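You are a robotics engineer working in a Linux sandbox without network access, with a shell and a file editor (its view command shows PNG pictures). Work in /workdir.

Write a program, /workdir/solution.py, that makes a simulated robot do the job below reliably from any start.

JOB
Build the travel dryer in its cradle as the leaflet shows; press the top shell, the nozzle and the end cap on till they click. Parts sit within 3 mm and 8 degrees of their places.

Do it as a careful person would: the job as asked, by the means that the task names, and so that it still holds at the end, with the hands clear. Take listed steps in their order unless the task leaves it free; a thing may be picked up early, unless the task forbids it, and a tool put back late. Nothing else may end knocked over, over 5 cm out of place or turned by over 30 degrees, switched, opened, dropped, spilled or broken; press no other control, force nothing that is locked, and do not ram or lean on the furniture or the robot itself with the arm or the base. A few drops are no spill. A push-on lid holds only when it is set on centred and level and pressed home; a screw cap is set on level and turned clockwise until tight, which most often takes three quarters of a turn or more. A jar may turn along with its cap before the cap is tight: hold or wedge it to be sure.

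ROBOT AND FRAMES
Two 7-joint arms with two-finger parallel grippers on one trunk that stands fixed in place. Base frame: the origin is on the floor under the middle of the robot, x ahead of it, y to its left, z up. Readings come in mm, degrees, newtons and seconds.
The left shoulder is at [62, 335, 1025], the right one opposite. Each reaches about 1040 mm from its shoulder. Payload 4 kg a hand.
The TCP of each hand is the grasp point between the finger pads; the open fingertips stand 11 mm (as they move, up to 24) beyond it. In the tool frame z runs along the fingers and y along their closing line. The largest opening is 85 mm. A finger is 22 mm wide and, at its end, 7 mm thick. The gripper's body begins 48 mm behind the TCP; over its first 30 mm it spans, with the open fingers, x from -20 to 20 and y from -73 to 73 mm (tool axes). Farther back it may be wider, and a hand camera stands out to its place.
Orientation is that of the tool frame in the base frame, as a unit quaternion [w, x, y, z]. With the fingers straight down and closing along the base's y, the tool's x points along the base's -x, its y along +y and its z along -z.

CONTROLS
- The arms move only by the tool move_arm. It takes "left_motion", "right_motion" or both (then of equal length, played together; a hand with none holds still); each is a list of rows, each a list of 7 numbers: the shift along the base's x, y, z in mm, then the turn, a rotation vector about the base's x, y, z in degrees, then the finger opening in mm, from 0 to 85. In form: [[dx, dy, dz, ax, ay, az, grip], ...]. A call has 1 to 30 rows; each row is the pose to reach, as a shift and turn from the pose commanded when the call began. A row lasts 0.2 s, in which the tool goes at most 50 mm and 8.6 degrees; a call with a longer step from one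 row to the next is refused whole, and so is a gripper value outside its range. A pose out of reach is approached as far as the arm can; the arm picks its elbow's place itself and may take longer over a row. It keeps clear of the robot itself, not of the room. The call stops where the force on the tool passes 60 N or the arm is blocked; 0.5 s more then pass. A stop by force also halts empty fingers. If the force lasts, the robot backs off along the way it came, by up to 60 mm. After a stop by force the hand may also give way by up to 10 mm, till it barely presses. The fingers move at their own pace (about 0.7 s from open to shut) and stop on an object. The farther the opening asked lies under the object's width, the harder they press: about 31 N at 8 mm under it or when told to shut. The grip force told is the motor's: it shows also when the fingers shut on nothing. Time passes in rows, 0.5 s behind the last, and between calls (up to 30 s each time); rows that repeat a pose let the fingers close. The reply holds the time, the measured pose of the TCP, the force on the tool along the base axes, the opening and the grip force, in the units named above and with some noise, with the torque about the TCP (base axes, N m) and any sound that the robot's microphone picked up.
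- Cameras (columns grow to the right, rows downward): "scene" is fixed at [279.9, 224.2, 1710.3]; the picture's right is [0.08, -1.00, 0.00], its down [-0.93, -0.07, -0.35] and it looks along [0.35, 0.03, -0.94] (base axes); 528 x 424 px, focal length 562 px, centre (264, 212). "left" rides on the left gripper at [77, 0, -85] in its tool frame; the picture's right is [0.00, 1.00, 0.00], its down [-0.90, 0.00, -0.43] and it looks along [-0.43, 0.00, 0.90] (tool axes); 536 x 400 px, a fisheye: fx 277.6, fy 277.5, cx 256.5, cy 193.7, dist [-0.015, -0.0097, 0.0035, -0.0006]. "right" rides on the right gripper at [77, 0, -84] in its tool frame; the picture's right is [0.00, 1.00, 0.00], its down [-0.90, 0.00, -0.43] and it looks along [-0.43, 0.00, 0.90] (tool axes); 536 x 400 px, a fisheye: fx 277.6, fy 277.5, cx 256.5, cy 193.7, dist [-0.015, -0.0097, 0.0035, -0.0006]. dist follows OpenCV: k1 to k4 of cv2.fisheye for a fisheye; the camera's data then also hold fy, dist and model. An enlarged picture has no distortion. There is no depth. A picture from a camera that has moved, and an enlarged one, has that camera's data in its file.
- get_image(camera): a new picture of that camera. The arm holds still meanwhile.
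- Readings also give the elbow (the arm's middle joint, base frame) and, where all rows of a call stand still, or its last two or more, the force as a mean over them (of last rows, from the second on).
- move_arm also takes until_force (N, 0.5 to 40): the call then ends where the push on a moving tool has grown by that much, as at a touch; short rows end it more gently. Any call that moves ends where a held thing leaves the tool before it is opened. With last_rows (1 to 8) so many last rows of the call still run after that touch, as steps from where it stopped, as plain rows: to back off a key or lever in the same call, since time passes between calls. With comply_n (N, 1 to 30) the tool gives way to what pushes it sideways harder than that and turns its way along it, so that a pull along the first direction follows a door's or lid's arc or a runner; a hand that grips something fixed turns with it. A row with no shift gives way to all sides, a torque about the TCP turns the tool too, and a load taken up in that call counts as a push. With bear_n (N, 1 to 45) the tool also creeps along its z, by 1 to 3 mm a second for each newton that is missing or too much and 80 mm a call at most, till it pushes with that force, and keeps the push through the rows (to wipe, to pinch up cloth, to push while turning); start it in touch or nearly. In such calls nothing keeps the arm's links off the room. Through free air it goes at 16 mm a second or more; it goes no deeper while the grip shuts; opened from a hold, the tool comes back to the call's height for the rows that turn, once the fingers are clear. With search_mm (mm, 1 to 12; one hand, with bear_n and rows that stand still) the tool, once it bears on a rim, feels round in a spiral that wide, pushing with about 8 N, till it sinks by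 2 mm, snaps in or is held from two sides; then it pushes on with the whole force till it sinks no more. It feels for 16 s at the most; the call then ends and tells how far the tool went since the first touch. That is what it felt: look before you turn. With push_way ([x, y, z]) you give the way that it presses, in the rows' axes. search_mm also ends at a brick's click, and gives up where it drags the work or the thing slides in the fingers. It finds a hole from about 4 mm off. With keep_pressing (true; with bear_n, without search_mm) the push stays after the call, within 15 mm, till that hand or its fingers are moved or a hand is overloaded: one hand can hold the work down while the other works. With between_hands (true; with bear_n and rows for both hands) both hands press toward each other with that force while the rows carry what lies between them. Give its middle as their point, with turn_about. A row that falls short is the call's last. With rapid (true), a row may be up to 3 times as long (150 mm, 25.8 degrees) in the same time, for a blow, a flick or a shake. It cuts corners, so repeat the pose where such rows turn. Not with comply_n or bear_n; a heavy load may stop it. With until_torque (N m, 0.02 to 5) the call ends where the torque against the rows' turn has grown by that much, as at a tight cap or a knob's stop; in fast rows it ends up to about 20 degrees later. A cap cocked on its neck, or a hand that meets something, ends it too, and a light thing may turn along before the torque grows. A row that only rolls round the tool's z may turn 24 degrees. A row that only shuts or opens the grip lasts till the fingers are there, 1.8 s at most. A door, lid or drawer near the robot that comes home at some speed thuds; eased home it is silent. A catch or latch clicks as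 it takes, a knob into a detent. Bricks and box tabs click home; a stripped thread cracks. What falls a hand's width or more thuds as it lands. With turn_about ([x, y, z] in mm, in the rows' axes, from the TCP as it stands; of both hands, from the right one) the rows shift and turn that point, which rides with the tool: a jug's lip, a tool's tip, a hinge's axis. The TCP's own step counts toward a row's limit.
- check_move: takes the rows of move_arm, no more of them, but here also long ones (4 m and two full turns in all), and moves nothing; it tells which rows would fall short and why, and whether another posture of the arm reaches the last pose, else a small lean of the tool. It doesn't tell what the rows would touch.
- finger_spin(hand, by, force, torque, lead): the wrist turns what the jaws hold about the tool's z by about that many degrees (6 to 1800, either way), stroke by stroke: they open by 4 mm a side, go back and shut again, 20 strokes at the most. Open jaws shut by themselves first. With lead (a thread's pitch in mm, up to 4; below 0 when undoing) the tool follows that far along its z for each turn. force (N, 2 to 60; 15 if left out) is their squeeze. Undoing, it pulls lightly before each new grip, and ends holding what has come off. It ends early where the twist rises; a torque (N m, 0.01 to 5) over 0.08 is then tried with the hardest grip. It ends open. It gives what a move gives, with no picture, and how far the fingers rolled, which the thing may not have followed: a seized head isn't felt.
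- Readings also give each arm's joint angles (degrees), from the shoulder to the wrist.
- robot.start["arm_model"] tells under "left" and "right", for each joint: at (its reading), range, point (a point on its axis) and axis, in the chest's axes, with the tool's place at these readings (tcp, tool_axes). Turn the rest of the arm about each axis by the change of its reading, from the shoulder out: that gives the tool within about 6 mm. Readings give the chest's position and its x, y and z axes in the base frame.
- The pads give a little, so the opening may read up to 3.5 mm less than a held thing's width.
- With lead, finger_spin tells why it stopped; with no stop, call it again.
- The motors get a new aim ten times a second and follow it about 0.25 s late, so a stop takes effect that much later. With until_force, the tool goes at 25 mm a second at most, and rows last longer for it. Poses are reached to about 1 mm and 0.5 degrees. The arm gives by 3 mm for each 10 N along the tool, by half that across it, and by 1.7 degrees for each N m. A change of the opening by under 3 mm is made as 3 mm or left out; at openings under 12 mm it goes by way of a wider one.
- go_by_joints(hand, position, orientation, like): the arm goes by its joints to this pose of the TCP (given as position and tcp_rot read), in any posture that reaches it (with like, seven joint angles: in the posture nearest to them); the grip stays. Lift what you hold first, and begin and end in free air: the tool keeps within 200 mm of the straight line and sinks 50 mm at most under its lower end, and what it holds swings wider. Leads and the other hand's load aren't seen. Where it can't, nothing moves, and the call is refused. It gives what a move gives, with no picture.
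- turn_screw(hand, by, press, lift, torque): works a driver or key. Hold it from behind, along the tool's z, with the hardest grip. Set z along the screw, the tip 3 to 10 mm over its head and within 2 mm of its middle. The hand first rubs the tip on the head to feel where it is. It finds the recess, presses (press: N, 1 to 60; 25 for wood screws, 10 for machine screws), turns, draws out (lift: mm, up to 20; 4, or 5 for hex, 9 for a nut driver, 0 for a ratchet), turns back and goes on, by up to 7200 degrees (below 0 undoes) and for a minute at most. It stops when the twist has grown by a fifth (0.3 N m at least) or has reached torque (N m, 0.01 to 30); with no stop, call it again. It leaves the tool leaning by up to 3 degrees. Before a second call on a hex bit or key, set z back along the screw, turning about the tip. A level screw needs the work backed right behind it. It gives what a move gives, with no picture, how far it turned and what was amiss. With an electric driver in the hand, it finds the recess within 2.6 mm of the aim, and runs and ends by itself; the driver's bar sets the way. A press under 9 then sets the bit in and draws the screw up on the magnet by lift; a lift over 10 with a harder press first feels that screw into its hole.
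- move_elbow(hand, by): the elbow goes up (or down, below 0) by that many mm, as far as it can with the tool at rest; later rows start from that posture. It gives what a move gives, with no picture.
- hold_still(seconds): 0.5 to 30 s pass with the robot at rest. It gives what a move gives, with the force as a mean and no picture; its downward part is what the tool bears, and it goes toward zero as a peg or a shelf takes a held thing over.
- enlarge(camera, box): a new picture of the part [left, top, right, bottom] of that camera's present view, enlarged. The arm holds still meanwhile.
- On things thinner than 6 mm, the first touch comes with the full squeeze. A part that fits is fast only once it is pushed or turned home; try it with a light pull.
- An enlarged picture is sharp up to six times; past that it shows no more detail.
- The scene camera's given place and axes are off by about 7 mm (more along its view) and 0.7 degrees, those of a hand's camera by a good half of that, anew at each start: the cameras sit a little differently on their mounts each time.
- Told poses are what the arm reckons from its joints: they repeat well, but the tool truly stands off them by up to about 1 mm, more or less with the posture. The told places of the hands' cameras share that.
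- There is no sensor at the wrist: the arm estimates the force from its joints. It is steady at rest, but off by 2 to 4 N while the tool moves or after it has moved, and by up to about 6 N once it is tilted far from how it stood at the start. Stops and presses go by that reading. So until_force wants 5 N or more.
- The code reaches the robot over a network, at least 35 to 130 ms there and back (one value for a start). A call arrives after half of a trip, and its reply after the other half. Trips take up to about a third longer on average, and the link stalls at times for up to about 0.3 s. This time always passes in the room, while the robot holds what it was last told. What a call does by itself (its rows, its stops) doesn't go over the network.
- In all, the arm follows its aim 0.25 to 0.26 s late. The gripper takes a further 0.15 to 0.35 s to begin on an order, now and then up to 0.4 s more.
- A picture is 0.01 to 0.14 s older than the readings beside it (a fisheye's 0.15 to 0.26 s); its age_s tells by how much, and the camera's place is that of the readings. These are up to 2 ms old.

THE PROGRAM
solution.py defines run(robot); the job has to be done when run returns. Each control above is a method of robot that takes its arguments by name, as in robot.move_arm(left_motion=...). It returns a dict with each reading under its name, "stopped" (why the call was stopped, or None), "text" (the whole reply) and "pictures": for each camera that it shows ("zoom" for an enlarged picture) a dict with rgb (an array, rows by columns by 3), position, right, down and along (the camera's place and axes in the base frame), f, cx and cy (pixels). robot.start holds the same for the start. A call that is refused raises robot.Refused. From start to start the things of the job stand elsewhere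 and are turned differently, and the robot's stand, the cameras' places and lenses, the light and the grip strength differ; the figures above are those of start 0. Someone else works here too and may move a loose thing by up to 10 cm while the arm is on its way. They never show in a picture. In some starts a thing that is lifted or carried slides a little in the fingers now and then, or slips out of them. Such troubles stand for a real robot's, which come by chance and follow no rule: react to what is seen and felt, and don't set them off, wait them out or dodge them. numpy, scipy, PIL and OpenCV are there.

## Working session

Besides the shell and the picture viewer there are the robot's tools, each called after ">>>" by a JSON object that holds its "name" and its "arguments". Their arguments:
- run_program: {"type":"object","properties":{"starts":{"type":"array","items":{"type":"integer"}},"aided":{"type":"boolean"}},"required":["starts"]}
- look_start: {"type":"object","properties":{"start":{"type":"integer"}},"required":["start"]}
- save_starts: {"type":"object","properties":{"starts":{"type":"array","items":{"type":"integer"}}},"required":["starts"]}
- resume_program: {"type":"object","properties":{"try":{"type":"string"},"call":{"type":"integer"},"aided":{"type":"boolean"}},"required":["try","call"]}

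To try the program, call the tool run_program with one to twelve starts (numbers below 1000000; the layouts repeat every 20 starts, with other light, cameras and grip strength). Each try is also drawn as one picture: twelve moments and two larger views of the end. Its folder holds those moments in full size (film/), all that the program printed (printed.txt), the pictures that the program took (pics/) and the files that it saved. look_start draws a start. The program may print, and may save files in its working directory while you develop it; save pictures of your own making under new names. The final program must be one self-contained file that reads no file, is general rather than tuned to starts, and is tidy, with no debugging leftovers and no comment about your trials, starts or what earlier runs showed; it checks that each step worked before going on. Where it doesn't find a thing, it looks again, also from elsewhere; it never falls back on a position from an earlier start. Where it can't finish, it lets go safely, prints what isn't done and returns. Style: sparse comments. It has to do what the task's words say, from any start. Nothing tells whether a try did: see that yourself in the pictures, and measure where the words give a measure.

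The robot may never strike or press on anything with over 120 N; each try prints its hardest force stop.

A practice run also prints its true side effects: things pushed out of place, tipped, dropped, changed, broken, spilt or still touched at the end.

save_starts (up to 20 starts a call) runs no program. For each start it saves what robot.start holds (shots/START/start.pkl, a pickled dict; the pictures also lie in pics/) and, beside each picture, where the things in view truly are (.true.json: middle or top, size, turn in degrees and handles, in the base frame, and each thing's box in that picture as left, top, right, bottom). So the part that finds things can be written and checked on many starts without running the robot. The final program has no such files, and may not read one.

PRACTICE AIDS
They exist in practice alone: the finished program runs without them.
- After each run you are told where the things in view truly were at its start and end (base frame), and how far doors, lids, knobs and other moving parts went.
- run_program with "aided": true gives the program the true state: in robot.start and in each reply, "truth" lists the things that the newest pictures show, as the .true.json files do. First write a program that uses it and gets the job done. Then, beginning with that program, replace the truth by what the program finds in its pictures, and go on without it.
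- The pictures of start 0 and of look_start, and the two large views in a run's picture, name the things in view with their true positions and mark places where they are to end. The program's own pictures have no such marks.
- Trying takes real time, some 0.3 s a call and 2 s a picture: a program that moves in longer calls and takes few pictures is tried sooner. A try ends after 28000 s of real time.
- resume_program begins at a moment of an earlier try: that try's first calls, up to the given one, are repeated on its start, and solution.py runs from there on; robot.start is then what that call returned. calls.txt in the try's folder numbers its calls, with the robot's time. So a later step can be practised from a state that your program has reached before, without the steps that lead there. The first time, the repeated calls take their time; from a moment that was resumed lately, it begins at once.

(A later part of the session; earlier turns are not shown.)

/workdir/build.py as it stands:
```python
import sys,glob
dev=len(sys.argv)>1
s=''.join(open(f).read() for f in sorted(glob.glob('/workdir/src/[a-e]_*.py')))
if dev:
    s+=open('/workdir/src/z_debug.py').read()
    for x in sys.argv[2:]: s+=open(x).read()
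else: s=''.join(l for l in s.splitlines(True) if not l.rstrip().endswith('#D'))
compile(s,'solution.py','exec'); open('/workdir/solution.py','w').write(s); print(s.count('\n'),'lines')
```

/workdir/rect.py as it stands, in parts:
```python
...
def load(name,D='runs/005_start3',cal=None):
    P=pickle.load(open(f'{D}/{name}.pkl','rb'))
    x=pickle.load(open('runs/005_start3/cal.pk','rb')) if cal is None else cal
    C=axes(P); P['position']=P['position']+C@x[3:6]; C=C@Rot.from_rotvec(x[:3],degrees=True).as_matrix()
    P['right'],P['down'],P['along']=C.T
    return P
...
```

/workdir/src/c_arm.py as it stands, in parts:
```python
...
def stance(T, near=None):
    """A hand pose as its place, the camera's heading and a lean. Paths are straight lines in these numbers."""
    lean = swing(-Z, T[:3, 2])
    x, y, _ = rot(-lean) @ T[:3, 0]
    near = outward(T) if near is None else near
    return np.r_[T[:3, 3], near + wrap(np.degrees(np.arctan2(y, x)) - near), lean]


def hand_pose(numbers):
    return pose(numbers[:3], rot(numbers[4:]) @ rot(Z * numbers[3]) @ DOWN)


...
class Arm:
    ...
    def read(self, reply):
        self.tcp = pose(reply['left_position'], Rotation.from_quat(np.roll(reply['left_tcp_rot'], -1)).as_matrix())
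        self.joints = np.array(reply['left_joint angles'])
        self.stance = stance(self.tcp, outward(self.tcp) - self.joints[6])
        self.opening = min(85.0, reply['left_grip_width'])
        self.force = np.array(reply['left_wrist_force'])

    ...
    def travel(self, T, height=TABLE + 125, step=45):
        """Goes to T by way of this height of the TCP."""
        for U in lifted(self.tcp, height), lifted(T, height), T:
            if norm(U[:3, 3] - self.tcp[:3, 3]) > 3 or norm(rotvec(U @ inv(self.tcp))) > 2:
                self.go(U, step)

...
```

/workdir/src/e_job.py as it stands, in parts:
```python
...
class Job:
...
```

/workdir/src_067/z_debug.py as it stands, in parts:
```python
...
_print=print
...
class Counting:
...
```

```bash
cd /workdir && cp final_067.py solution.py; for d in runs/071_*; do echo $d; grep -h "joints\|PRINT" $d/log.txt | cut -c1-120; done
```

```text
runs/071_start637
0s c2 p0 joints [-5.9 21.3 -6.7 77.6 2.4 81.5 -0.60] [-0.11 0.00 0.23 -0.00]
23s c12 p5 joints [22.4 53.4 -3.7 38.0 2.7 84.9 -24.5] [-0.11 -1.8 -3.3 0.00]
78s c33 p9 joints [-2.1 62.3 -2.2 36.0 2.0 81.6 1.1] [-0.34 -0.00 -0.11 0.00]
100s c55 p13 joints [6.8 63.6 -1.5 32.8 0.90 83.5 -7.1] [-0.46 -0.46 0.00 0.00]
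124s c71 p14 joints [10.3 47.3 -1.9 77.1 4.1 48.0 -14.0] [-0.11 0.22 -7.9 0.00]
154s c95 p18 joints [8.5 63.2 14.4 35.9 -13.0 81.9 -89.8] [89.7 0.00 -0.00 0.00]
178s c118 p22 joints [5.3 62.6 14.0 37.0 -12.4 81.3 -86.4] [89.5 0.16 -0.00 0.00]
183s c124 p23 PRINT    check: left hand would fall short: row 7, 8 (row 7: joint 7 at its end (1 is at the shoulder); sh
216s c149 p27 joints [8.4 50.4 14.0 63.2 -11.7 67.7 -84.3] [89.4 -0.08 0.08 0.00]
242s c172 p31 joints [-0.30 54.8 -6.4 54.2 5.2 71.2 -4.9] [-0.23 -0.34 -0.11 0.00]
264s c191 p35 joints [-1.3 43.4 -5.7 77.2 4.1 59.7 -4.9] [-0.11 -0.34 0.11 0.00]
287s c211 p39 joints [-0.70 46.8 -5.5 70.7 4.6 62.6 -4.8] [-0.34 -0.00 -0.11 0.00]
355s c259 p43 joints [0.60 55.4 -2.9 53.3 2.2 71.6 -2.7] [-0.23 -0.34 0.34 0.00]
388s c287 p46 joints [3.5 64.7 -20.7 36.4 19.1 79.9 71.8] [-87.6 -0.14 -0.98 0.00]
runs/071_start641
0s c2 p0 joints [-4.6 21.0 -4.7 77.9 1.7 81.2 -0.20] [0.11 0.00 -0.00 0.00]
23s c12 p5 joints [27.0 58.4 -1.9 27.4 1.6 90.2 -28.1] [0.11 -1.9 -3.6 0.00]
76s c33 p9 joints [2.6 62.1 -1.0 36.4 1.2 81.3 -3.4] [0.11 0.23 -0.23 0.00]
97s c53 p13 joints [11.2 66.0 -1.9 27.7 1.9 86.3 -12.0] [-0.11 0.11 -0.11 0.00]
123s c73 p17 joints [11.7 64.3 11.8 33.1 -10.9 83.2 -95.2] [90.0 -0.16 -0.00 0.00]
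144s c90 p18 joints [-17.0 61.7 7.7 47.2 -23.1 70.4 -91.7] [119.9 -13.2 -7.4 0.00]
167s c111 p22 joints [8.8 62.9 11.6 36.3 -10.5 81.3 -91.9] [90.0 -0.08 -0.08 0.00]
167s c112 p22 PRINT    check: left hand would fall short: row 7, 8 (row 7: joint 7 at its end (1 is at the shoulder); sh
167s c113 p22 PRINT    check: left hand would fall short: row 4, 5, 6, 7 (row 4: joint 7 at its end (1 is at the shoulde
167s c114 p22 PRINT    check: left hand would fall short: row 8, 9 (row 8: joint 7 at its end (1 is at the shoulder); sh
167s c115 p22 PRINT    check: left hand would fall short: row 8, 9 (row 8: joint 7 at its end (1 is at the shoulder); sh
167s c116 p22 PRINT    check: left hand would fall short: row 4, 5, 6, 7, 8 (row 4: joint 7 at its end (1 is at the shou
196s c139 p26 joints [-7.3 54.9 -33.3 61.8 28.4 70.5 66.4] [-89.8 0.00 -0.16 0.00]
220s c160 p30 joints [1.4 56.6 -15.0 51.7 12.8 73.5 -13.7] [0.23 -0.12 0.34 0.00]
244s c178 p34 joints [0.30 44.7 -13.9 75.8 11.6 61.0 -15.9] [-0.11 0.46 0.11 -0.00]
265s c196 p38 joints [0.50 47.6 -13.6 70.2 11.4 63.3 -15.2] [0.34 0.23 -0.23 0.00]
330s c240 p42 joints [2.8 56.3 -10.0 52.3 8.8 72.3 -11.0] [-0.11 0.23 0.34 -0.00]
360s c266 p45 joints [7.4 68.1 -26.4 29.5 24.6 84.5 66.9] [-87.0 -0.06 -0.73 0.00]
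runs/071_start642
0s c2 p0 joints [-4.7 20.9 -4.9 78.0 1.8 81.0 -0.20] [0.11 0.00 -0.11 0.00]
25s c12 p5 joints [26.8 58.7 -2.1 26.7 1.6 90.7 -27.8] [-0.00 -1.9 -3.4 0.00]
79s c33 p9 joints [2.3 62.4 -1.4 35.7 1.2 81.8 -2.8] [-0.23 -0.12 -0.23 0.00]
110s c59 p15 joints [12.7 65.3 6.7 26.5 -6.3 88.3 -74.9] [65.3 -0.25 -0.03 0.00]
137s c79 p19 joints [11.3 64.5 10.6 32.6 -9.6 83.3 -95.1] [89.5 0.00 -0.00 0.00]
157s c93 p20 joints [-14.6 51.0 -8.7 71.9 5.7 42.6 6.3] [-0.00 -0.23 -15.2 0.00]
184s c116 p24 joints [9.4 63.3 13.7 35.6 -12.0 82.1 -91.6] [90.2 0.32 0.16 -0.00]
215s c138 p28 joints [14.6 51.0 18.0 62.2 -15.1 69.0 -86.8] [89.3 -0.08 0.08 0.00]
240s c160 p32 joints [6.4 55.3 -1.9 52.6 1.9 72.2 -8.2] [0.23 0.34 0.12 -0.00]
268s c178 p33 joints [13.2 54.3 -21.2 69.6 36.5 54.3 104.4] [-149.8 7.1 -13.1 0.00]
294s c199 p37 joints [7.8 44.1 1.0 75.9 -0.80 60.2 -7.0] [0.34 -0.00 0.23 0.00]
317s c221 p41 joints [7.5 46.8 1.2 69.9 -1.2 63.3 -6.1] [-0.00 -0.23 -0.00 0.00]
382s c266 p45 joints [8.4 55.5 4.8 52.9 -3.9 71.6 -4.3] [-0.23 0.34 -0.12 0.00]
414s c292 p48 joints [9.7 67.2 -14.9 29.5 14.1 83.6 70.4] [-87.4 0.10 -0.73 0.00]
runs/071_start646
0s c2 p0 joints [-3.8 20.9 -3.4 78.1 1.1 80.9 0.30] [0.11 -0.23 -0.11 0.00]
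25s c12 p5 joints [23.4 53.2 -1.3 38.3 1.2 84.6 -24.3] [-0.00 -1.4 -3.6 0.00]
76s c31 p9 joints [-2.1 62.3 -2.3 35.9 2.0 81.6 0.80] [-0.11 -0.11 -0.23 0.00]
99s c53 p13 joints [7.4 63.6 -1.2 33.0 1.4 83.3 -7.9] [-0.23 0.34 -0.23 0.00]
118s c68 p14 joints [-11.1 56.3 -2.8 57.0 1.5 59.1 9.2] [-0.11 0.22 -7.7 0.00]
142s c89 p18 joints [9.0 63.1 15.3 35.9 -13.8 82.1 -89.7] [89.8 0.00 -0.00 0.00]
162s c105 p19 joints [-2.4 59.7 13.2 50.3 -5.8 65.8 -49.2] [60.0 6.7 -4.0 0.00]
186s c128 p23 joints [5.9 62.4 15.2 37.4 -13.5 81.2 -85.9] [89.4 0.08 -0.08 0.00]
215s c150 p27 joints [11.3 51.0 20.4 63.8 -17.0 67.9 -80.8] [89.2 0.00 -0.00 0.00]
240s c171 p31 joints [2.0 55.0 -1.7 53.2 1.4 72.0 -3.3] [-0.11 -0.11 0.23 0.00]
249s c178 p32 PRINT    check: left hand would fall short: row 7, 8 (row 7: joint 7 at its end (1 is at the shoulder); sh
249s c179 p32 PRINT    check: left hand would fall short: row 7, 8 (row 7: joint 7 at its end (1 is at the shoulder); sh
249s c180 p32 PRINT    check: left hand would fall short: row 7, 8 (row 7: joint 7 at its end (1 is at the shoulder); sh
249s c181 p32 PRINT    check: left hand would fall short: row 4, 5, 6, 7, 8 (row 4: joint 7 at its end (1 is at the shou
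265s c192 p32 joints [10.0 58.6 -39.0 65.9 35.9 66.6 131.0] [-179.8 -0.11 -0.23 0.00]
287s c211 p36 joints [3.7 43.5 2.9 77.1 -2.5 59.4 0.00] [-0.34 -0.23 0.00 0.00]
312s c234 p40 joints [3.4 46.6 2.1 70.4 -1.6 63.4 -1.1] [-0.11 0.23 0.34 -0.00]
380s c283 p44 joints [3.7 55.3 4.2 53.4 -3.6 71.6 0.00] [-0.23 0.12 0.23 -0.00]
412s c309 p47 joints [5.0 64.8 -15.7 34.8 14.4 80.7 73.4] [-87.4 -0.14 -0.81 0.00]
```

```bash
cd /workdir && python3 build.py && awk 'length>120' solution.py | wc -l && wc -l solution.py && cp solution.py final_072.py && rm -rf src_072 && cp -r src src_072 && diff final_067.py final_072.py; cat xd.py; cat x7.py
```

```text
1744 lines
0
1744 solution.py
802c802
<         self.robot, self.grip, self.sounds = robot, 85.0, []
---
>         self.robot, self.grip, self.holding, self.sounds = robot, 85.0, 0.0, []
811c811
<         self.joints = reply['left_joint angles']
---
>         self.joints = np.array(reply['left_joint angles'])
825a826,830
>     @property
>     def twisted(self):
>         """Whether the shoulder, the elbow or the wrist has swung round."""
>         return (abs(self.joints[[0, 2, 4]]) > [100, 45, 80]).any() or (self.joints[[1, 5]] < 0).any()
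> 
830c835,837
<         if 'left the tool' in (reply['stopped'] or ''):
---
>         # A part that falls while the arm is at rest stops no call; the fingers just close.
>         if 'left the tool' in (reply['stopped'] or '') or self.opening < self.holding - 4:
>             self.holding = 0.0
843c850,851
<             if len(poses) <= 20 and norm(self.tcp[:3, 3] - T[:3, 3]) < within:
---
>             left = inv(self.tcp) @ T
>             if len(poses) <= 20 and max(norm(left[:3, 3]), norm(rotvec(left)) / 2) < within:
865c873
<         self.grip = np.clip(opening, 0, 85)
---
>         self.grip, self.holding = np.clip(opening, 0, 85), 0.0
893c901,905
<         for place in [520, 340, 1060], [440, 440, 1120], [600, 400, 1120]:
---
>         places = [520, 340, 1060], [440, 440, 1120], [600, 400, 1120]
>         if self.tcp[2, 3] < TABLE + 250:
>             self.go(lifted(self.tcp, TABLE + 125), 25, 25)
>             self.go(pose(places[0], self.tcp[:3, :3]), 45, np.inf)
>         for place in places:
1451c1463
<         self.taken_from = part, plan.start, arm.tcp
---
>         self.taken_from, arm.holding = (part, plan.start, arm.tcp), arm.opening
1662,1664d1673
<         if abs(arm.joints[0]) > 100 or arm.joints[1] < 0:
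<             arm.go(lifted(arm.tcp, TABLE + 250), 45, 100)
<             arm.straighten()
1671a1681,1682
>         elif part in (NOZZLE, CAP) and bench.seated(part, 11, 12) and self.missed:
>             bench.locate(part)
1707c1718
<                 if troubled:
---
>                 if troubled or self.arm.twisted:
1709a1721
>                     self.arm.straighten()

import random
def run(robot):
    R=random.Random(int(abs(robot.start['left_position'][0]*10+robot.start['pictures']['scene']['position'][0]*100)))
    todo=R.sample(DROPPABLE,NDROP); carry0=Job.carry; note('will drop',todo)
    def carry(self,part,held,T):
        if part not in todo: return carry0(self,part,held,T)
        todo.remove(part); arm,hand=self.arm,T@inv(held)
        points=np.vstack([hand_points(round(arm.opening)),at(held,part.cloud)])
        h=carrying_height(arm.tcp,hand,points,self.bench.obstacles()); a,b=stance(lifted(arm.tcp,h)),stance(lifted(hand,h))
        f=R.random(); arm.go(hand_pose(a),30); arm.go(hand_pose(a+(b-a)*f),30)
        g=arm.grip; arm.set_grip(arm.opening+5); arm.set_grip(g)
        note('DROP',part,f,truth(self,part.name.split()[-1]))
        raise Mishap('it slipped from the fingers')
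    Job.carry=carry
    _run(Counting(robot))
DROPPABLE=PARTS; NDROP=2

def run(robot):
    S=pickle.load(open('/workdir/shots/641/start.pkl','rb')); now=robot.hold_still(seconds=.5)
    robot=Counting(robot); robot.start=S; job=Job(robot); arm=job.arm; arm.read(now)
    _print(arm.joints, arm.stance.round(0), now['left_elbow'])
    _print(S['arm_model']['left'])
    arm.grip=65
    T=hand_pose(np.r_[595,462,848,90,O])
    _print(arm.can_follow([T]))
    arm.go(lifted(arm.tcp,865))
    for i in range(3):
        poses=between(arm.stance,stance(lifted(T,865)),45,8)
        r=robot.move_arm(left_motion=[[*map(float,row),65] for row in arm.rows(poses[:20])]); arm.read(r)
        _print(len(poses),arm.joints,arm.stance.round(0),r['text'][:400])
```

```bash
cd /workdir && cat src/c_arm.py src/e_job.py
```

```text
# ---------------------------------------------------------------- the arm

SHOULDER = np.array([62.0, 335.0, 1025.0])
DOWN = np.diag([1.0, -1.0, -1.0])


class Mishap(Exception):
    """A step didn't go as planned."""


def outward(T):
    x, y, _ = T[:3, 3] - SHOULDER
    return np.degrees(np.arctan2(y, x))


def stance(T, near=None):
    """A hand pose as its place, the camera's heading and a lean. Paths are straight lines in these numbers."""
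    lean = swing(-Z, T[:3, 2])
    x, y, _ = rot(-lean) @ T[:3, 0]
    near = outward(T) if near is None else near
    return np.r_[T[:3, 3], near + wrap(np.degrees(np.arctan2(y, x)) - near), lean]


def hand_pose(numbers):
    return pose(numbers[:3], rot(numbers[4:]) @ rot(Z * numbers[3]) @ DOWN)


def between(a, b, mm, degrees):
    d = b - a
    count = int(np.ceil(max(1, norm(d[:3]) / mm, (abs(d[3]) + norm(d[4:])) / degrees)))
    return [hand_pose(a + d * k / count) for k in range(1, count + 1)]


def in_reach(T):
    return norm(at(T, -309.5 * Z) - SHOULDER) < 727 and abs(stance(T)[3] - outward(T)) < 167


def backed(T, mm):
    return T @ pose(-mm * Z)


def lifted(T, height):
    return shifted(T, Z * max(0, height - T[2, 3]))


def lookout(place, distance, heading, slant):
    """A pose that points the fingers at a place, slanting to the camera's side and leaning as the reach needs."""
    out = unit((place - SHOULDER) * [1, 1, 0])
    for lean in range(0, 50, 4):
        T = backed(hand_pose(np.r_[place, heading, lean * np.cross(out, Z) + rot(Z * heading) @ Y * slant]), distance)
        if in_reach(shifted(T, 6 * out)):
            break
    return T


class Arm:
    """The left arm with its gripper and camera."""

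    def __init__(self, robot):
        self.robot, self.grip, self.holding, self.sounds = robot, 85.0, 0.0, []
        self.read(robot.start)
        self.fisheye = picture = robot.start['pictures']['left']
        camera = pose(picture['position'], np.stack([picture[k] for k in ('right', 'down', 'along')], 1))
        self.eye = inv(self.tcp) @ camera
        self.lens = Lens(pose(self.eye[:3, :3].T @ self.eye[:3, 3]))

    def read(self, reply):
        self.tcp = pose(reply['left_position'], Rotation.from_quat(np.roll(reply['left_tcp_rot'], -1)).as_matrix())
        self.joints = np.array(reply['left_joint angles'])
        self.stance = stance(self.tcp, outward(self.tcp) - self.joints[6])
        self.opening = min(85.0, reply['left_grip_width'])
        self.force = np.array(reply['left_wrist_force'])

    def call(self, control, **arguments):
        reply = getattr(self.robot, control)(**arguments)
        self.sounds += re.findall('snap|pop', reply['text'].partition('heard')[2])
        return reply

    @property
    def clicks(self):
        """How many parts have clicked home and not popped out again."""
        return self.sounds.count('snap') - self.sounds.count('pop')

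    @property
    def twisted(self):
        """Whether the shoulder, the elbow or the wrist has swung round."""
        return (abs(self.joints[[0, 2, 4]]) > [100, 45, 80]).any() or (self.joints[[1, 5]] < 0).any()

    def play(self, rows, **options):
        """Plays rows of a shift and a turn. Returns why they were stopped, if they were."""
        reply = self.call('move_arm', left_motion=[[*map(float, row), float(self.grip)] for row in rows], **options)
        self.read(reply)
        trace(self, rows, options, reply) #D
        # A part that falls while the arm is at rest stops no call; the fingers just close.
        if 'left the tool' in (reply['stopped'] or '') or self.opening < self.holding - 4:
            self.holding = 0.0
            raise Mishap('it slipped from the fingers')
        return reply['stopped']

    def rows(self, poses):
        return [[*(T - self.tcp)[:3, 3], *rotvec(T @ inv(self.tcp))] for T in poses]

    def go(self, T, step=45, within=3):
        for _ in range(5):
            poses = between(self.stance, stance(T), step, 8)
            stopped = self.play(self.rows(poses[:20] + [poses[:20][-1]]))
            if stopped:
                break
            left = inv(self.tcp) @ T
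            if len(poses) <= 20 and max(norm(left[:3, 3]), norm(rotvec(left)) / 2) < within:
                return
        raise Mishap(f'the hand fell short ({stopped or "out of reach"})')

    def go_exactly(self, T):
        for _ in range(3):
            self.go(T, 20)
            if norm(self.tcp[:2, 3] - T[:2, 3]) < 0.3:
                break

    def touch(self, T, force=6):
        """Goes toward T till something is in the way. Returns how far it is short of it."""
        self.play(self.rows(between(self.stance, stance(T), 5, 2)), until_force=force)
        return max(0, (self.tcp - T)[2, 3])

    def travel(self, T, height=TABLE + 125, step=45):
        """Goes to T by way of this height of the TCP."""
        for U in lifted(self.tcp, height), lifted(T, height), T:
            if norm(U[:3, 3] - self.tcp[:3, 3]) > 3 or norm(rotvec(U @ inv(self.tcp))) > 2:
                self.go(U, step)

        self.grip, self.holding = np.clip(opening, 0, 85), 0.0
        self.play([np.zeros(6)] * 3)

    def can_follow(self, poses):
        stances = [self.stance] + [stance(T) for T in poses]
        path = [T for a, b in zip(stances, stances[1:]) for T in between(a, b, 150, 60)]
        try:
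            text = self.call('check_move', left_motion=[[*map(float, row), 85] for row in self.rows(path)])['text']
        except self.robot.Refused:
            return all(map(in_reach, poses))
        if 'every row is in reach' not in text: print('   check:', text[:300]) #D
        return 'every row is in reach' in text

    def view(self, place, radius):
        """An enlarged picture of what lies within this radius of a place."""
        sight, f = at(inv(self.tcp @ self.eye), place), self.fisheye['f']
        middle = unit(sight[:2]) * f * np.arctan2(norm(sight[:2]), sight[2]) + [self.fisheye['cx'], self.fisheye['cy']]
        half = np.clip(f * np.arctan(radius / norm(sight)), 45, 180)
        middle = np.clip(middle, half, np.array(self.fisheye['rgb'].shape[1::-1]) - half)
        reply = self.call('enlarge', camera='left', box=[int(v) for v in np.r_[middle - half, middle + half]])
        keep(self, reply) #D
        return View(reply['pictures']['zoom'], self.tcp, self.opening, self.lens)

    def look(self, place, distance, radius, heading=0, slant=0):
        T, self.grip = lookout(place, distance, heading, slant), 85
        self.travel(T, max(TABLE + 125, min(T[2, 3], self.tcp[2, 3])))
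        return self.view(place, radius)

    def straighten(self):
        """Brings the empty hand to a free place, with the arm in the posture for which its reach is reckoned."""
        places = [520, 340, 1060], [440, 440, 1120], [600, 400, 1120]
        if self.tcp[2, 3] < TABLE + 250:
            self.go(lifted(self.tcp, TABLE + 125), 25, 25)
            self.go(pose(places[0], self.tcp[:3, :3]), 45, np.inf)
        for place in places:
            with suppress(self.robot.Refused):
                return self.read(self.call('go_by_joints', hand='left', position=place, orientation=[0, 1, 0, 0],
                                           like=[0, 27, 0, 77, 0, 76, 0]))

    def park_other(self):
        shift = np.array([380, -420, 1080]) - self.robot.start['right_position']
        rows = [[*map(float, shift * k / 16), 0, 0, 0, 85] for k in range(1, 17)]
        self.read(self.call('move_arm', right_motion=rows))


# ---------------------------------------------------------------- the bench

class Bench:
    """What is known of the things on the table, and the looks that keep it up to date."""

    def __init__(self, arm):
        self.arm, self.shell, self.poses, self.homes, self.leads, self.views = arm, None, {}, {}, [], []
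        self.first_views, self.first_poses, self.attempts = [], {}, []

    def seat(self, part):
        return self.shell @ pose(part.seat)

    def things(self, *but, hollow=False):
        fixed = [] if BOTTOM in but else [(TROUGH if hollow else BOTTOM.shape, self.shell), (CRADLE, self.shell)]
        return fixed + [(part.shape, T) for part, T in self.poses.items() if part not in but]

    def obstacles(self, *but):
        racks = [(part.rack_shape, T) for part, T in self.homes.items()]
        return self.things(*but, hollow=True) + racks + [(SURROUNDINGS, self.shell)]

    def on_table(self, place):
        x, y, _ = at(inv(self.shell), place)
        return -214 < x < 108 and -460 < y < 300

    def seated(self, part, mm=3.0, degrees=8.0):
        return part in self.poses and part.same(self.poses[part], self.seat(part), mm, degrees)

    def laid_out(self, part):
        """Whether it rests upright on the table or in its rack, where its pose is known best."""
        T = self.poses[part]
        return part.upright(T) and abs(at(T, part.points)[:, 2].min() - TABLE - part.raised / 2) < 1.5 + part.raised

    def remember(self, part, T):
        self.poses[part] = T
        if part.racked and self.laid_out(part) and (part not in self.homes or part.same(T, self.homes[part], 5, 10)):
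            self.homes[part] = level = part.resting(-Z, yaw_of(T), O)
            level[:2, 3] = T[:2, 3]
            if part.same(T, level, 2, 4):
                self.poses[part] = level

    def find_shell(self):
        for y in 300, 420, 180, 60:
            view = self.arm.look(np.array([680, y, TABLE]), 220, 250)
            colours = view.sample(view.rgb, corners(range(560, 820, 8), range(y - 200, y + 200, 8), [TABLE])[None])[0]
            blueness = colours[:, 2] / (colours[:, 0] + 1)
            self.arm.lens.mat = np.median(colours[abs(blueness - np.sort(blueness)[-len(colours) // 4]) < 0.03], 0)
            if calibrate(view) < 0.6:
                continue
            for seen in sightings([view], BOTTOM, lambda place: 560 < place[0] < 840, [], BOTTOM.downs)[:2]:
                close = self.arm.look(at(seen.pose, [-45, 0, 0]), 125, 115)
                sure, _, self.shell = confirm([close], BOTTOM, seen.pose, [])
                note('shell', seen.sure, sure, self.shell) #D
                if sure > 0.5:
                    self.views = [view]
                    return
        raise LookupError('the bottom shell is not to be seen in its cradle')

    def refit_shell(self, view, *more):
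        """Follows the shell, which has a little play in its cradle; seated parts go with it."""
        T, share = fit(BOTTOM.shape, self.shell, [view], [1.5, 1.5, 0, 0, 0, 0.7], 2, [*self.things(BOTTOM), *more])
        note('refit', share, T) #D
        if share > 0.4:
            T = pose((T + self.shell)[:3, 3] / 2, rot(Z * (yaw_of(T) + yaw_of(self.shell)) / 2))
            self.poses |= {part: T @ inv(self.shell) @ U for part, U in self.poses.items() if self.seated(part)}
            self.shell = T

    def tour(self, heading=0, thorough=False):
        places = [(-55, 165), (-55, -40), (-55, -240)] + [(-140, -150), (-140, 100)] * thorough
        return [self.arm.look(at(self.shell, [x, y, TABLE - self.shell[2, 3]]), 220, 175, heading) for x, y in places]

    def survey(self, heading=0, thorough=False):
        """Looks over the table for all the parts that aren't seated."""
        self.views = self.views[:not thorough] + self.tour(heading, thorough)
        loose = [part for part in (TOP, SCREEN, CAPACITOR, HEATER, NOZZLE, MOTOR, BUTTON, CAP, INLET, SWITCH, GRILLE)
                 if not self.seated(part)]
        others, self.leads = self.things(*loose), []
        for part in loose:
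            found = sightings(self.views, part, self.on_table, others, part.downs[:None if thorough else 1])
            others += [(part.shape, seen.pose) for seen in found[:1] if seen.sure > 0.7]
            self.leads += found
            self.poses.pop(part, None)
        for seen in agreed(self.leads):
            self.remember(seen.part, seen.pose)
            note(seen.part, 'survey', seen.sure, seen.pose) #D
        if not thorough:
            self.first_views, self.first_poses = self.views[1:], dict(self.poses)

    def turned_up(self, part):
        """Places at which something has appeared since the first survey, each after how plainly; the plainest first."""
        moved = [(other, T) for a, b in itertools.permutations((self.first_poses, self.poses)) for other, T in a.items()
                 if other not in b or not other.same(T, b[other], 3, 8)]
        found = []
        for view, earlier in zip(self.tour(), self.first_views):
            for plain, pixel in changes(view, earlier, moved, part)[:3]:
                ray = view.on_plane(pixel, TABLE + np.arange(90, 0, -2))
                ray = ray[~view.hidden(ray, self.things(part, hollow=True))]
                if len(ray) > 8 and self.on_table(ray[-7]):
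                    found.append((plain, ray[-7]))
        return sorted(found, key=lambda change: -change[0])

    def glance(self, part):
        """Updates the pose of a part that the hand hovers over, if it is still about where it was."""
        T = self.poses[part]
        place = at(T, part.middle)
        view = self.arm.view(place, 25 + 0.55 * part.size)
        found = sightings([view], part, lambda p: norm(p[:2] - place[:2]) < 15 + 0.3 * part.size, self.things(part),
                          part.downs[:1] if self.laid_out(part) else [], [T])
        sure, U = max(((seen.sure * (1.25 if part.same(seen.pose, T, 7, 12) else 1), seen.pose) for seen in found),
                      key=lambda seen: seen[0])
        note(part, 'glance', [s.sure for s in found[:3]], U) #D
        if sure > 0.53:
            self.remember(part, U)
        return sure > 0.53

    def look_round(self, part, place, within):
        """Takes two close views of a place, from sides on which nothing hides it."""
        aim, distance = np.array([*place[:2], min(place[2] + 10, TABLE + 30)]), 90 + within / 2
        points = place + corners((-6, 6), (-6, 6), (0, 6))
        things = self.things(part, hollow=True)

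        def hiddenness(side):
            T = lookout(aim, distance, *side)
            return hidden(at(T, self.arm.eye[:3, 3]), points, things).mean() + side[1] / 100 + (not in_reach(T))

        sides = [(-65, 0), (65, 0), (-150, 22), (150, 22), (-105, 24), (105, 24), (-60, 26), (60, 26)]
        sides.sort(key=hiddenness)
        return [self.arm.look(aim, distance, 15 + 1.1 * within, *side) for side in sorted(sides[:2])]

    def trust(self, part, T):
        """Favours the pose in which the part was last known, unless the hand has gone for it there in vain."""
        tries = sum(other is part and norm(at(T, part.middle) - place) < 10 for other, place in self.attempts)
        return 0.85 ** tries if tries or part not in self.poses or not part.same(T, self.poses[part], 5, 12) else 1.3

    def examine(self, part, place, within=25):
        """Looks closely for the part, in whatever way it lies. Returns the surest sighting."""
        within += 0.4 * part.size
< truncated lines 315-491 >
...])
                arm.go(backed(shifted(hand, shift + 8 * Z), 40), 20)
                bench.poses[part] = shifted(bench.poses[part], shift)
                return bench.locate(part)
        raise Mishap('the hand has no way to take it')

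    def take(self, part, plan):
        """Grips the part. Returns its pose in the tool frame."""
        bench, arm, width, hand = self.bench, self.arm, plan.grasp.width, plan.start @ plan.grasp.hand
        arm.grip = min(85, width + PLAY)
        if norm((arm.tcp - backed(hand, STANDOFF))[:3, 3]) > 25:
            arm.travel(backed(hand, STANDOFF))
        arm.go_exactly(backed(hand, 35))
        self.missed.append(hand)
        if arm.touch(hand, 7) > 3:
            raise Mishap('the fingers met something on their way down')
        arm.set_grip(width - 9)
        note(part, 'grip', arm.opening, (inv(hand) @ arm.tcp)[:3, 3]) #D
        held, share = inv(plan.grasp.hand), 1.0
        held[[0, 2], 3] = (inv(arm.tcp) @ plan.start)[[0, 2], 3]
        if plan.end is None:
            view = arm.view(at(plan.start, part.middle), 20 + 0.55 * part.size)
            T, share = fit(part.shape, arm.tcp @ held, [view], [1, 0.5, 3 * part.big, 0, 0.3, 0], 1.5 + 1.5 * part.big,
                           bench.things(part) + [RACKS] * part.racked, arm.tcp[:3, :3])
            note(part, 'in hand', share, (inv(arm.tcp) @ T - held)[:3, 3]) #D
            held[0, 3] += np.clip((inv(arm.tcp) @ T - held)[0, 3], -1.5, 1.5) / 2
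        if abs(arm.opening - width) > 2.5 or share < 0.45:
            arm.set_grip(max(width, arm.opening) + PLAY)
            raise Mishap('it is not between the fingers as it should be')
        self.taken_from, arm.holding = (part, plan.start, arm.tcp), arm.opening
        del bench.poses[part]
        return held

    def carry(self, part, held, T):
        arm, hand = self.arm, T @ inv(held)
        points = np.vstack([hand_points(round(arm.opening)), at(held, part.cloud)])
        arm.travel(hand, carrying_height(arm.tcp, hand, points, self.bench.obstacles()), 30)

    def let_go(self, part, T):
        arm = self.arm
        arm.set_grip(max(15, arm.opening + 7))
        self.taken_from, self.bench.poses[part] = None, T
        arm.go(backed(arm.tcp, 50), 25)

    def lower(self, hand, enough, offsets=OFFSETS):
        """Feels for the offset at which the hand sinks to its aim. Returns how far it stays short of that."""
        arm, tries = self.arm, []
        for offset in offsets:
            aim = shifted(hand, [*offset, -0.5])
            arm.go_exactly(shifted(aim, Z * (max(tries)[0] + 4 if tries else 15)))
            tries.append((arm.touch(aim), offset))
            note('short', tries[-1], (arm.tcp - hand)[:3, 3], arm.force) #D
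            if tries[-1][0] < enough:
                return tries[-1][0]
            arm.go(shifted(arm.tcp, 4 * Z))
        aim = shifted(hand, [*min(tries)[1], -0.5])
        arm.go_exactly(shifted(aim, Z * (max(tries)[0] + 4)))
        return arm.touch(aim, 10)

    def put_down(self, part, held, T):
        arm, hand = self.arm, T @ inv(held)
        self.carry(part, held, shifted(T, 15 * Z))
        if part in (SCREEN, GRILLE):
            self.lower(hand, 2.5, [(0, 0), (0, 1.5), (0, -1.5), (0, 3), (0, -3)])
        arm.touch(shifted(hand, -(5 + part.raised) * Z))
        self.let_go(part, T)
        self.missed.clear()

    def hover(self, part, held, offset):
        """Holds the part off its seat and measures both anew. Returns its pose in the tool frame."""
        bench, arm = self.bench, self.arm
        self.carry(part, held, bench.seat(part) @ pose(offset))
        view = arm.view(at(bench.shell, 0.5 * np.array(part.seat) + [-20, 0, 10]), 95)
        # It may have slid down between the pads, which doesn't show on the discs, seen edge on.
        if part not in (SCREEN, GRILLE):
            T, share = max((fit(part.shape, shifted(arm.tcp @ held, -mm * Z), [view], [0.3, 0.3, 2, 0, 0.7, 0], 1.5,
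                                bench.things(), arm.tcp[:3, :3]) for mm in (0, 3.5, 7)), key=lambda found: found[1])
            slid = (arm.tcp @ held - T)[2, 3] - 0.4
            note(part, 'slid', slid, share) #D
            if 1.8 < slid < 10 and share > 0.6:
                held = inv(arm.tcp) @ shifted(arm.tcp @ held, -slid * Z)
        if part in INNARDS:
            bench.refit_shell(view, (part.shape, arm.tcp @ held))
        return held

    def insert(self, part, held):
        bench, arm = self.bench, self.arm
        held = self.hover(part, held, Z * (12 - part.points[:, 2].min() + 20 * part.big))
        if self.lower(bench.seat(part) @ pose(-0.6 * X * part.big) @ inv(held), 2.6 + 0.6 * part.big) > 8:
            raise Mishap('it does not go into its place')
        self.let_go(part, bench.seat(part))
        view = arm.view(at(bench.shell, 0.5 * np.array(part.seat) + [-20, 0, 10]), 95)
        if part in INNARDS:
            bench.refit_shell(view)
        if not bench.sits(part, view):
            raise Mishap('it does not sit in its place')

    def square_shells(self):
        """Pinches both shells at the mouth, the rear and the handle, which brings them flush."""
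        arm = self.arm
        for x, y, width, heading in (0, -73.5, 46, -90), (0, 74.5, 51, -90), (-127.5, 14, 36, 0):
            hand = self.bench.shell @ hand_pose(np.r_[x, y, fingertip(width) - 6, heading, O])
            arm.grip = width + 2 * PLAY
            arm.travel(shifted(hand, 25 * Z), TABLE + 110)
            if arm.touch(hand) < 2:
                arm.set_grip(width - 4)
                note('pinch', arm.opening) #D
                arm.set_grip(width + PLAY)
        arm.go(lifted(arm.tcp, TABLE + 110), 25)

    def press_top(self):
        """Presses on the top shell with the closed fingertips. Returns whether it clicked."""
        arm, before = self.arm, self.arm.clicks
        for x, y, z, force in (-42, 14, 14, 32), (0, 8, 30, 36), (-55, 14, 14, 44):
            hand = self.bench.shell @ hand_pose(np.r_[x, y, z + fingertip(0), 0, O])
            arm.grip = 0
            arm.travel(shifted(hand, 15 * Z), TABLE + 110)
            if arm.touch(shifted(hand, -3 * Z)) < 10:
                arm.play([np.zeros(6)] * 14, bear_n=force, comply_n=2)
            note('pressed', force, (arm.tcp - hand)[:3, 3], arm.force, arm.sounds) #D
            arm.go(shifted(hand, 30 * Z), 15)
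            if arm.clicks > before:
                break
        return arm.clicks > before

    def close_shell(self):
        self.bench.poses[TOP] = self.bench.seat(TOP)
        self.square_shells()
        self.jammed = self.arm.clicks < 1 and not self.press_top()
        if self.jammed:
            raise Mishap('it does not click')

    def ease_off(self, way):
        for _ in range(3):
            if abs(self.arm.force @ way) > 3:
                self.arm.play([np.r_[0.85 * (self.arm.force @ way) * way, O]] * 2)

    def gap(self, part, held):
        """How far the held end piece is from being home."""
        return (inv(self.bench.seat(part)) @ self.arm.tcp @ held)[1, 3] * np.sign(part.seat[1])

    def shove(self, part, held, way):
        """Pushes the end piece along the barrel till it clicks or sticks. Returns whether it clicked."""
        arm, seat = self.arm, self.bench.seat(part)
        for wiggle in [O] * 12 + [X, Z, -X, -Z] * 2:
            push, gap, heard = -arm.force @ way, self.gap(part, held), len(arm.sounds)
            if gap < -9 or push > 10 and gap > 6.5:
                break
            # Under the nozzle's push the dryer rides up in its cradle and turns; the hand turns along.
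            aim = np.clip((push - 3) / 12, 0, 1) * np.array([-1.3, -1.5, 2.6]) if part is NOZZLE else -0.6 * X
            turn = seat[:3, :3] @ np.clip(aim + 1.5 * wiggle - rotvec(inv(seat) @ arm.tcp @ held), -1.5, 1.5)
            arm.play([np.r_[way * 3.5 * (push < 25), turn]])
            note(part, 'push', self.gap(part, held), arm.force, rotvec(inv(seat) @ arm.tcp @ held), arm.sounds) #D
            if 'snap' in arm.sounds[heard:] and self.gap(part, held) < 1.5:
                return True
        return False

    def holds(self, part, held, way):
        """Pulls lightly at the end piece. If it isn't fast, this draws it off the barrel."""
        arm = self.arm
        for _ in range(16):
            gap = self.gap(part, held)
            if gap > 17 or gap < 3 and arm.force @ way > 6.5:
                break
            arm.play([np.r_[-3 * way, O]])
            note(part, 'pull', self.gap(part, held), arm.force, arm.sounds) #D
        self.ease_off(way)
        return self.gap(part, held) < 3

    def push_home(self, part, held):
        """Pushes the end piece home and lets go of it if it stays there."""
        arm, way = self.arm, -np.sign(part.seat[1]) * self.bench.shell[:3, 1]
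        for _ in range(2):
            clicked = self.shove(part, held, way)
            self.ease_off(way)
            if clicked:
                break
        if not (clicked and arm.clicks > CLICKING.index(part)) and not self.holds(part, held, way):
            return False
        self.let_go(part, self.bench.seat(part))
        return True

    def push_on(self, part, held):
        """Slides the nozzle or the end cap onto the barrel till it clicks."""
        bench, arm = self.bench, self.arm
        out, entered = np.sign(part.seat[1]) * Y, 0
        held = self.hover(part, held, 24 * out)
        for dx, dz in END_OFFSETS:
            def off(mm):
                return bench.seat(part) @ pose(mm * out + [dx, 0, dz], rot(-X * (part is CAP))) @ inv(held)

            arm.go(off(18))
            arm.go(off(17))
            arm.go(off(5), 3, np.inf)
            note(part, 'enter', dx, dz, self.gap(part, held), arm.force) #D
            if self.gap(part, held) > (9.8 if part is NOZZLE else 7.5):
                self.ease_off(bench.shell[:3, 1])
            elif self.push_home(part, held):
                return
            elif (entered := entered + 1) == 3:
                break
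        arm.go(off(24))
        if part is CAP and not entered:
            # Its two sides look much alike; if it doesn't even start onto the barrel, it is the wrong way round.
            self.taken_from = part, self.taken_from[1] @ pose(R=rot(Z * 180)), self.taken_from[2]
        raise Mishap('it does not click onto the barrel')

    def push_again(self, part):
        """Grips an end piece that is on the barrel and pushes it home."""
        bench = self.bench
        grip = next(g for g in seating_grasps(part) if g.hand[1, 0] * part.seat[1] > 0)
        along = (inv(bench.seat(part)) @ bench.poses[part])[1, 3]
        held = self.take(part, Plan(grip, bench.seat(part) @ pose(along * Y), None))
        self.taken_from = part, bench.homes[part], bench.homes[part] @ inv(held)
        self.missed.clear()
        if not self.push_home(part, held):
            self.push_on(part, held)

    def secure(self):
        """Sees to it that all the parts which have clicked are still fast; one may pop out as the next goes on."""
        clicked = [part for part in CLICKING if part in self.done]
        if self.arm.clicks < len(clicked):
            self.press_top()
        if self.arm.clicks < len(clicked) and self.rechecks < 2:
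            self.rechecks += 1
            self.done = [part for part in self.done if part not in (NOZZLE, CAP)]

    def review(self):
        """Looks whether the parts that were seated still are."""
        bench = self.bench
        view = self.arm.look(at(bench.shell, [-45, 0, 0]), 125, 115)
        bench.refit_shell(view)
        self.done, self.doubtful = [part for part in self.done if bench.sits(part, view)], False

    def recover(self):
        """Puts back what the hand still holds, and brings the hand clear."""
        arm = self.arm
        if self.taken_from is not None:
            part, T, hand = self.taken_from
            self.last_seen[part] = arm.tcp[:3, 3]
            if arm.opening > arm.grip + 3:
                arm.travel(shifted(hand, 15 * Z), TABLE + 125, 30)
                arm.touch(hand)
                self.let_go(part, T)
        self.taken_from = None
        arm.go(backed(arm.tcp, 20), 25, 10)
        arm.go(lifted(arm.tcp, TABLE + 125), 25, 25)

    def advance(self, part):
        """Takes the next step with this part. Returns whether it is in its place then."""
        bench = self.bench
        lost = part not in bench.poses
        if lost:
            bench.search(part, self.last_seen.get(part))
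        elif part in (NOZZLE, CAP) and bench.seated(part, 11, 12) and self.missed:
            bench.locate(part)
        if part is TOP and (self.arm.clicks > 0 or bench.seated(part, 7, 7) and not self.jammed):
            self.close_shell()
            return True
        if part in (NOZZLE, CAP) and bench.seated(part, 11, 12):
            self.push_again(part)
            return True
        plan = self.approach(part, lost)
        bench.attempts.append((part, at(bench.poses[part], part.middle)))
        if plan is None:
            self.drag(part)
            return False
        held = self.take(part, plan)
        if plan.end is not None:
            self.put_down(part, held, plan.end)
            return False
        self.missed.clear()
        self.plans[part] = plan
        if part in (NOZZLE, CAP):
            self.push_on(part, held)
        else:
            self.insert(part, held)
        if part is TOP:
            self.close_shell()
        return True

    def run(self):
        bench, troubled, steps = self.bench, False, Counter()
        self.arm.park_other()
        self.arm.straighten()
        while todo := [part for part in PARTS if part not in self.done]:
            part = todo[0]
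            steps[part] += 1
            if steps[part] > 15:
                raise LookupError(f'the {part.name} will not go into its place')
            try:
                note('joints', self.arm.joints, self.arm.stance[3:]) #D
                if troubled or self.arm.twisted:
                    troubled = False
                    self.recover()
                    self.arm.straighten()
                if not bench.first_views:
                    bench.find_shell()
                    bench.survey()
                elif part is TOP and self.doubtful and TOP in bench.poses and bench.laid_out(TOP):
                    self.review()
                elif self.advance(part):
                    self.done.append(part)
                    self.secure()
            except Mishap as mishap:
                print(f'{part.name}: {mishap}; trying again')
                troubled = self.doubtful = True


def run(robot):
    job = Job(robot)
    try:
        job.run()
    except Exception as reason:
        print(f'Giving up: {reason}. Not done:', ', '.join(part.name for part in PARTS if part not in job.done))
    for _ in range(3):
        with suppress(Mishap, robot.Refused):
            job.recover()
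            break
```

```bash
cd /workdir && cat > x8.py <<'EOF'

def run(robot):
    S=pickle.load(open('/workdir/shots/641/start.pkl','rb')); now=robot.hold_still(seconds=.5)
    robot=Counting(robot); robot.start=S; job=Job(robot); arm=job.arm; arm.read(now)
    _print(arm.joints, arm.stance.round(0), now['left_elbow'], arm.twisted, arm.opening)
    arm.grip=arm.opening
    for f in job.recover, arm.straighten:
        try: f()
        except Mishap as m: _print('mishap',m)
        _print(arm.joints, arm.stance.round(0), arm.twisted)
    T=hand_pose(np.r_[595,462,848,90,O])
    arm.travel(T); _print(arm.joints, arm.stance.round(0), arm.twisted)
EOF
python3 build.py dev x8.py; ls -d runs/068*; sed -n 400,425p runs/068_start641/calls.txt | cut -c1-160; sed -n 1,80p src/e_job.py
```

```text
1834 lines
runs/068_start636
runs/068_start637
runs/068_start638
runs/068_start639
runs/068_start640
runs/068_start641
runs/068_start642
runs/068_start643
runs/068_start644
runs/068_start645
runs/068_start646
runs/068_start647
400 562.6 s move_arm
401 562.8 s check_move
402 562.9 s check_move
403 562.9 s check_move
404 563.0 s check_move
405 563.4 s check_move
406 563.5 s check_move
407 564.9 s move_arm
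408 567.3 s move_arm
409 568.3 s move_arm
410 568.4 s enlarge
411 569.5 s check_move
412 570.5 s move_arm
413 575.3 s move_arm
414 576.1 s move_arm
415 576.9 s move_arm
416 577.7 s move_arm
417 578.4 s move_arm
418 579.2 s move_arm
419 580.0 s move_arm
420 581.1 s move_arm
421 582.2 s move_arm
422 582.4 s check_move
423 582.5 s check_move
424 582.5 s check_move
425 582.6 s check_move


# ---------------------------------------------------------------- the bench

class Bench:
    """What is known of the things on the table, and the looks that keep it up to date."""

    def __init__(self, arm):
        self.arm, self.shell, self.poses, self.homes, self.leads, self.views = arm, None, {}, {}, [], []
        self.first_views, self.first_poses, self.attempts = [], {}, []

    def seat(self, part):
        return self.shell @ pose(part.seat)

    def things(self, *but, hollow=False):
        fixed = [] if BOTTOM in but else [(TROUGH if hollow else BOTTOM.shape, self.shell), (CRADLE, self.shell)]
        return fixed + [(part.shape, T) for part, T in self.poses.items() if part not in but]

    def obstacles(self, *but):
        racks = [(part.rack_shape, T) for part, T in self.homes.items()]
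        return self.things(*but, hollow=True) + racks + [(SURROUNDINGS, self.shell)]

    def on_table(self, place):
        x, y, _ = at(inv(self.shell), place)
        return -214 < x < 108 and -460 < y < 300

    def seated(self, part, mm=3.0, degrees=8.0):
        return part in self.poses and part.same(self.poses[part], self.seat(part), mm, degrees)

    def laid_out(self, part):
        """Whether it rests upright on the table or in its rack, where its pose is known best."""
        T = self.poses[part]
        return part.upright(T) and abs(at(T, part.points)[:, 2].min() - TABLE - part.raised / 2) < 1.5 + part.raised

    def remember(self, part, T):
        self.poses[part] = T
        if part.racked and self.laid_out(part) and (part not in self.homes or part.same(T, self.homes[part], 5, 10)):
            self.homes[part] = level = part.resting(-Z, yaw_of(T), O)
            level[:2, 3] = T[:2, 3]
            if part.same(T, level, 2, 4):
                self.poses[part] = level

    def find_shell(self):
        for y in 300, 420, 180, 60:
            view = self.arm.look(np.array([680, y, TABLE]), 220, 250)
            colours = view.sample(view.rgb, corners(range(560, 820, 8), range(y - 200, y + 200, 8), [TABLE])[None])[0]
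            blueness = colours[:, 2] / (colours[:, 0] + 1)
            self.arm.lens.mat = np.median(colours[abs(blueness - np.sort(blueness)[-len(colours) // 4]) < 0.03], 0)
            if calibrate(view) < 0.6:
                continue
            for seen in sightings([view], BOTTOM, lambda place: 560 < place[0] < 840, [], BOTTOM.downs)[:2]:
                close = self.arm.look(at(seen.pose, [-45, 0, 0]), 125, 115)
                sure, _, self.shell = confirm([close], BOTTOM, seen.pose, [])
                note('shell', seen.sure, sure, self.shell) #D
                if sure > 0.5:
                    self.views = [view]
                    return
        raise LookupError('the bottom shell is not to be seen in its cradle')

    def refit_shell(self, view, *more):
        """Follows the shell, which has a little play in its cradle; seated parts go with it."""
        T, share = fit(BOTTOM.shape, self.shell, [view], [1.5, 1.5, 0, 0, 0, 0.7], 2, [*self.things(BOTTOM), *more])
        note('refit', share, T) #D
        if share > 0.4:
            T = pose((T + self.shell)[:3, 3] / 2, rot(Z * (yaw_of(T) + yaw_of(self.shell)) / 2))
            self.poses |= {part: T @ inv(self.shell) @ U for part, U in self.poses.items() if self.seated(part)}
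            self.shell = T

    def tour(self, heading=0, thorough=False):
        places = [(-55, 165), (-55, -40), (-55, -240)] + [(-140, -150), (-140, 100)] * thorough
        return [self.arm.look(at(self.shell, [x, y, TABLE - self.shell[2, 3]]), 220, 175, heading) for x, y in places]

    def survey(self, heading=0, thorough=False):
        """Looks over the table for all the parts that aren't seated."""
        self.views = self.views[:not thorough] + self.tour(heading, thorough)
        loose = [part for part in (TOP, SCREEN, CAPACITOR, HEATER, NOZZLE, MOTOR, BUTTON, CAP, INLET, SWITCH, GRILLE)
                 if not self.seated(part)]
        others, self.leads = self.things(*loose), []
        for part in loose:
            found = sightings(self.views, part, self.on_table, others, part.downs[:None if thorough else 1])
```

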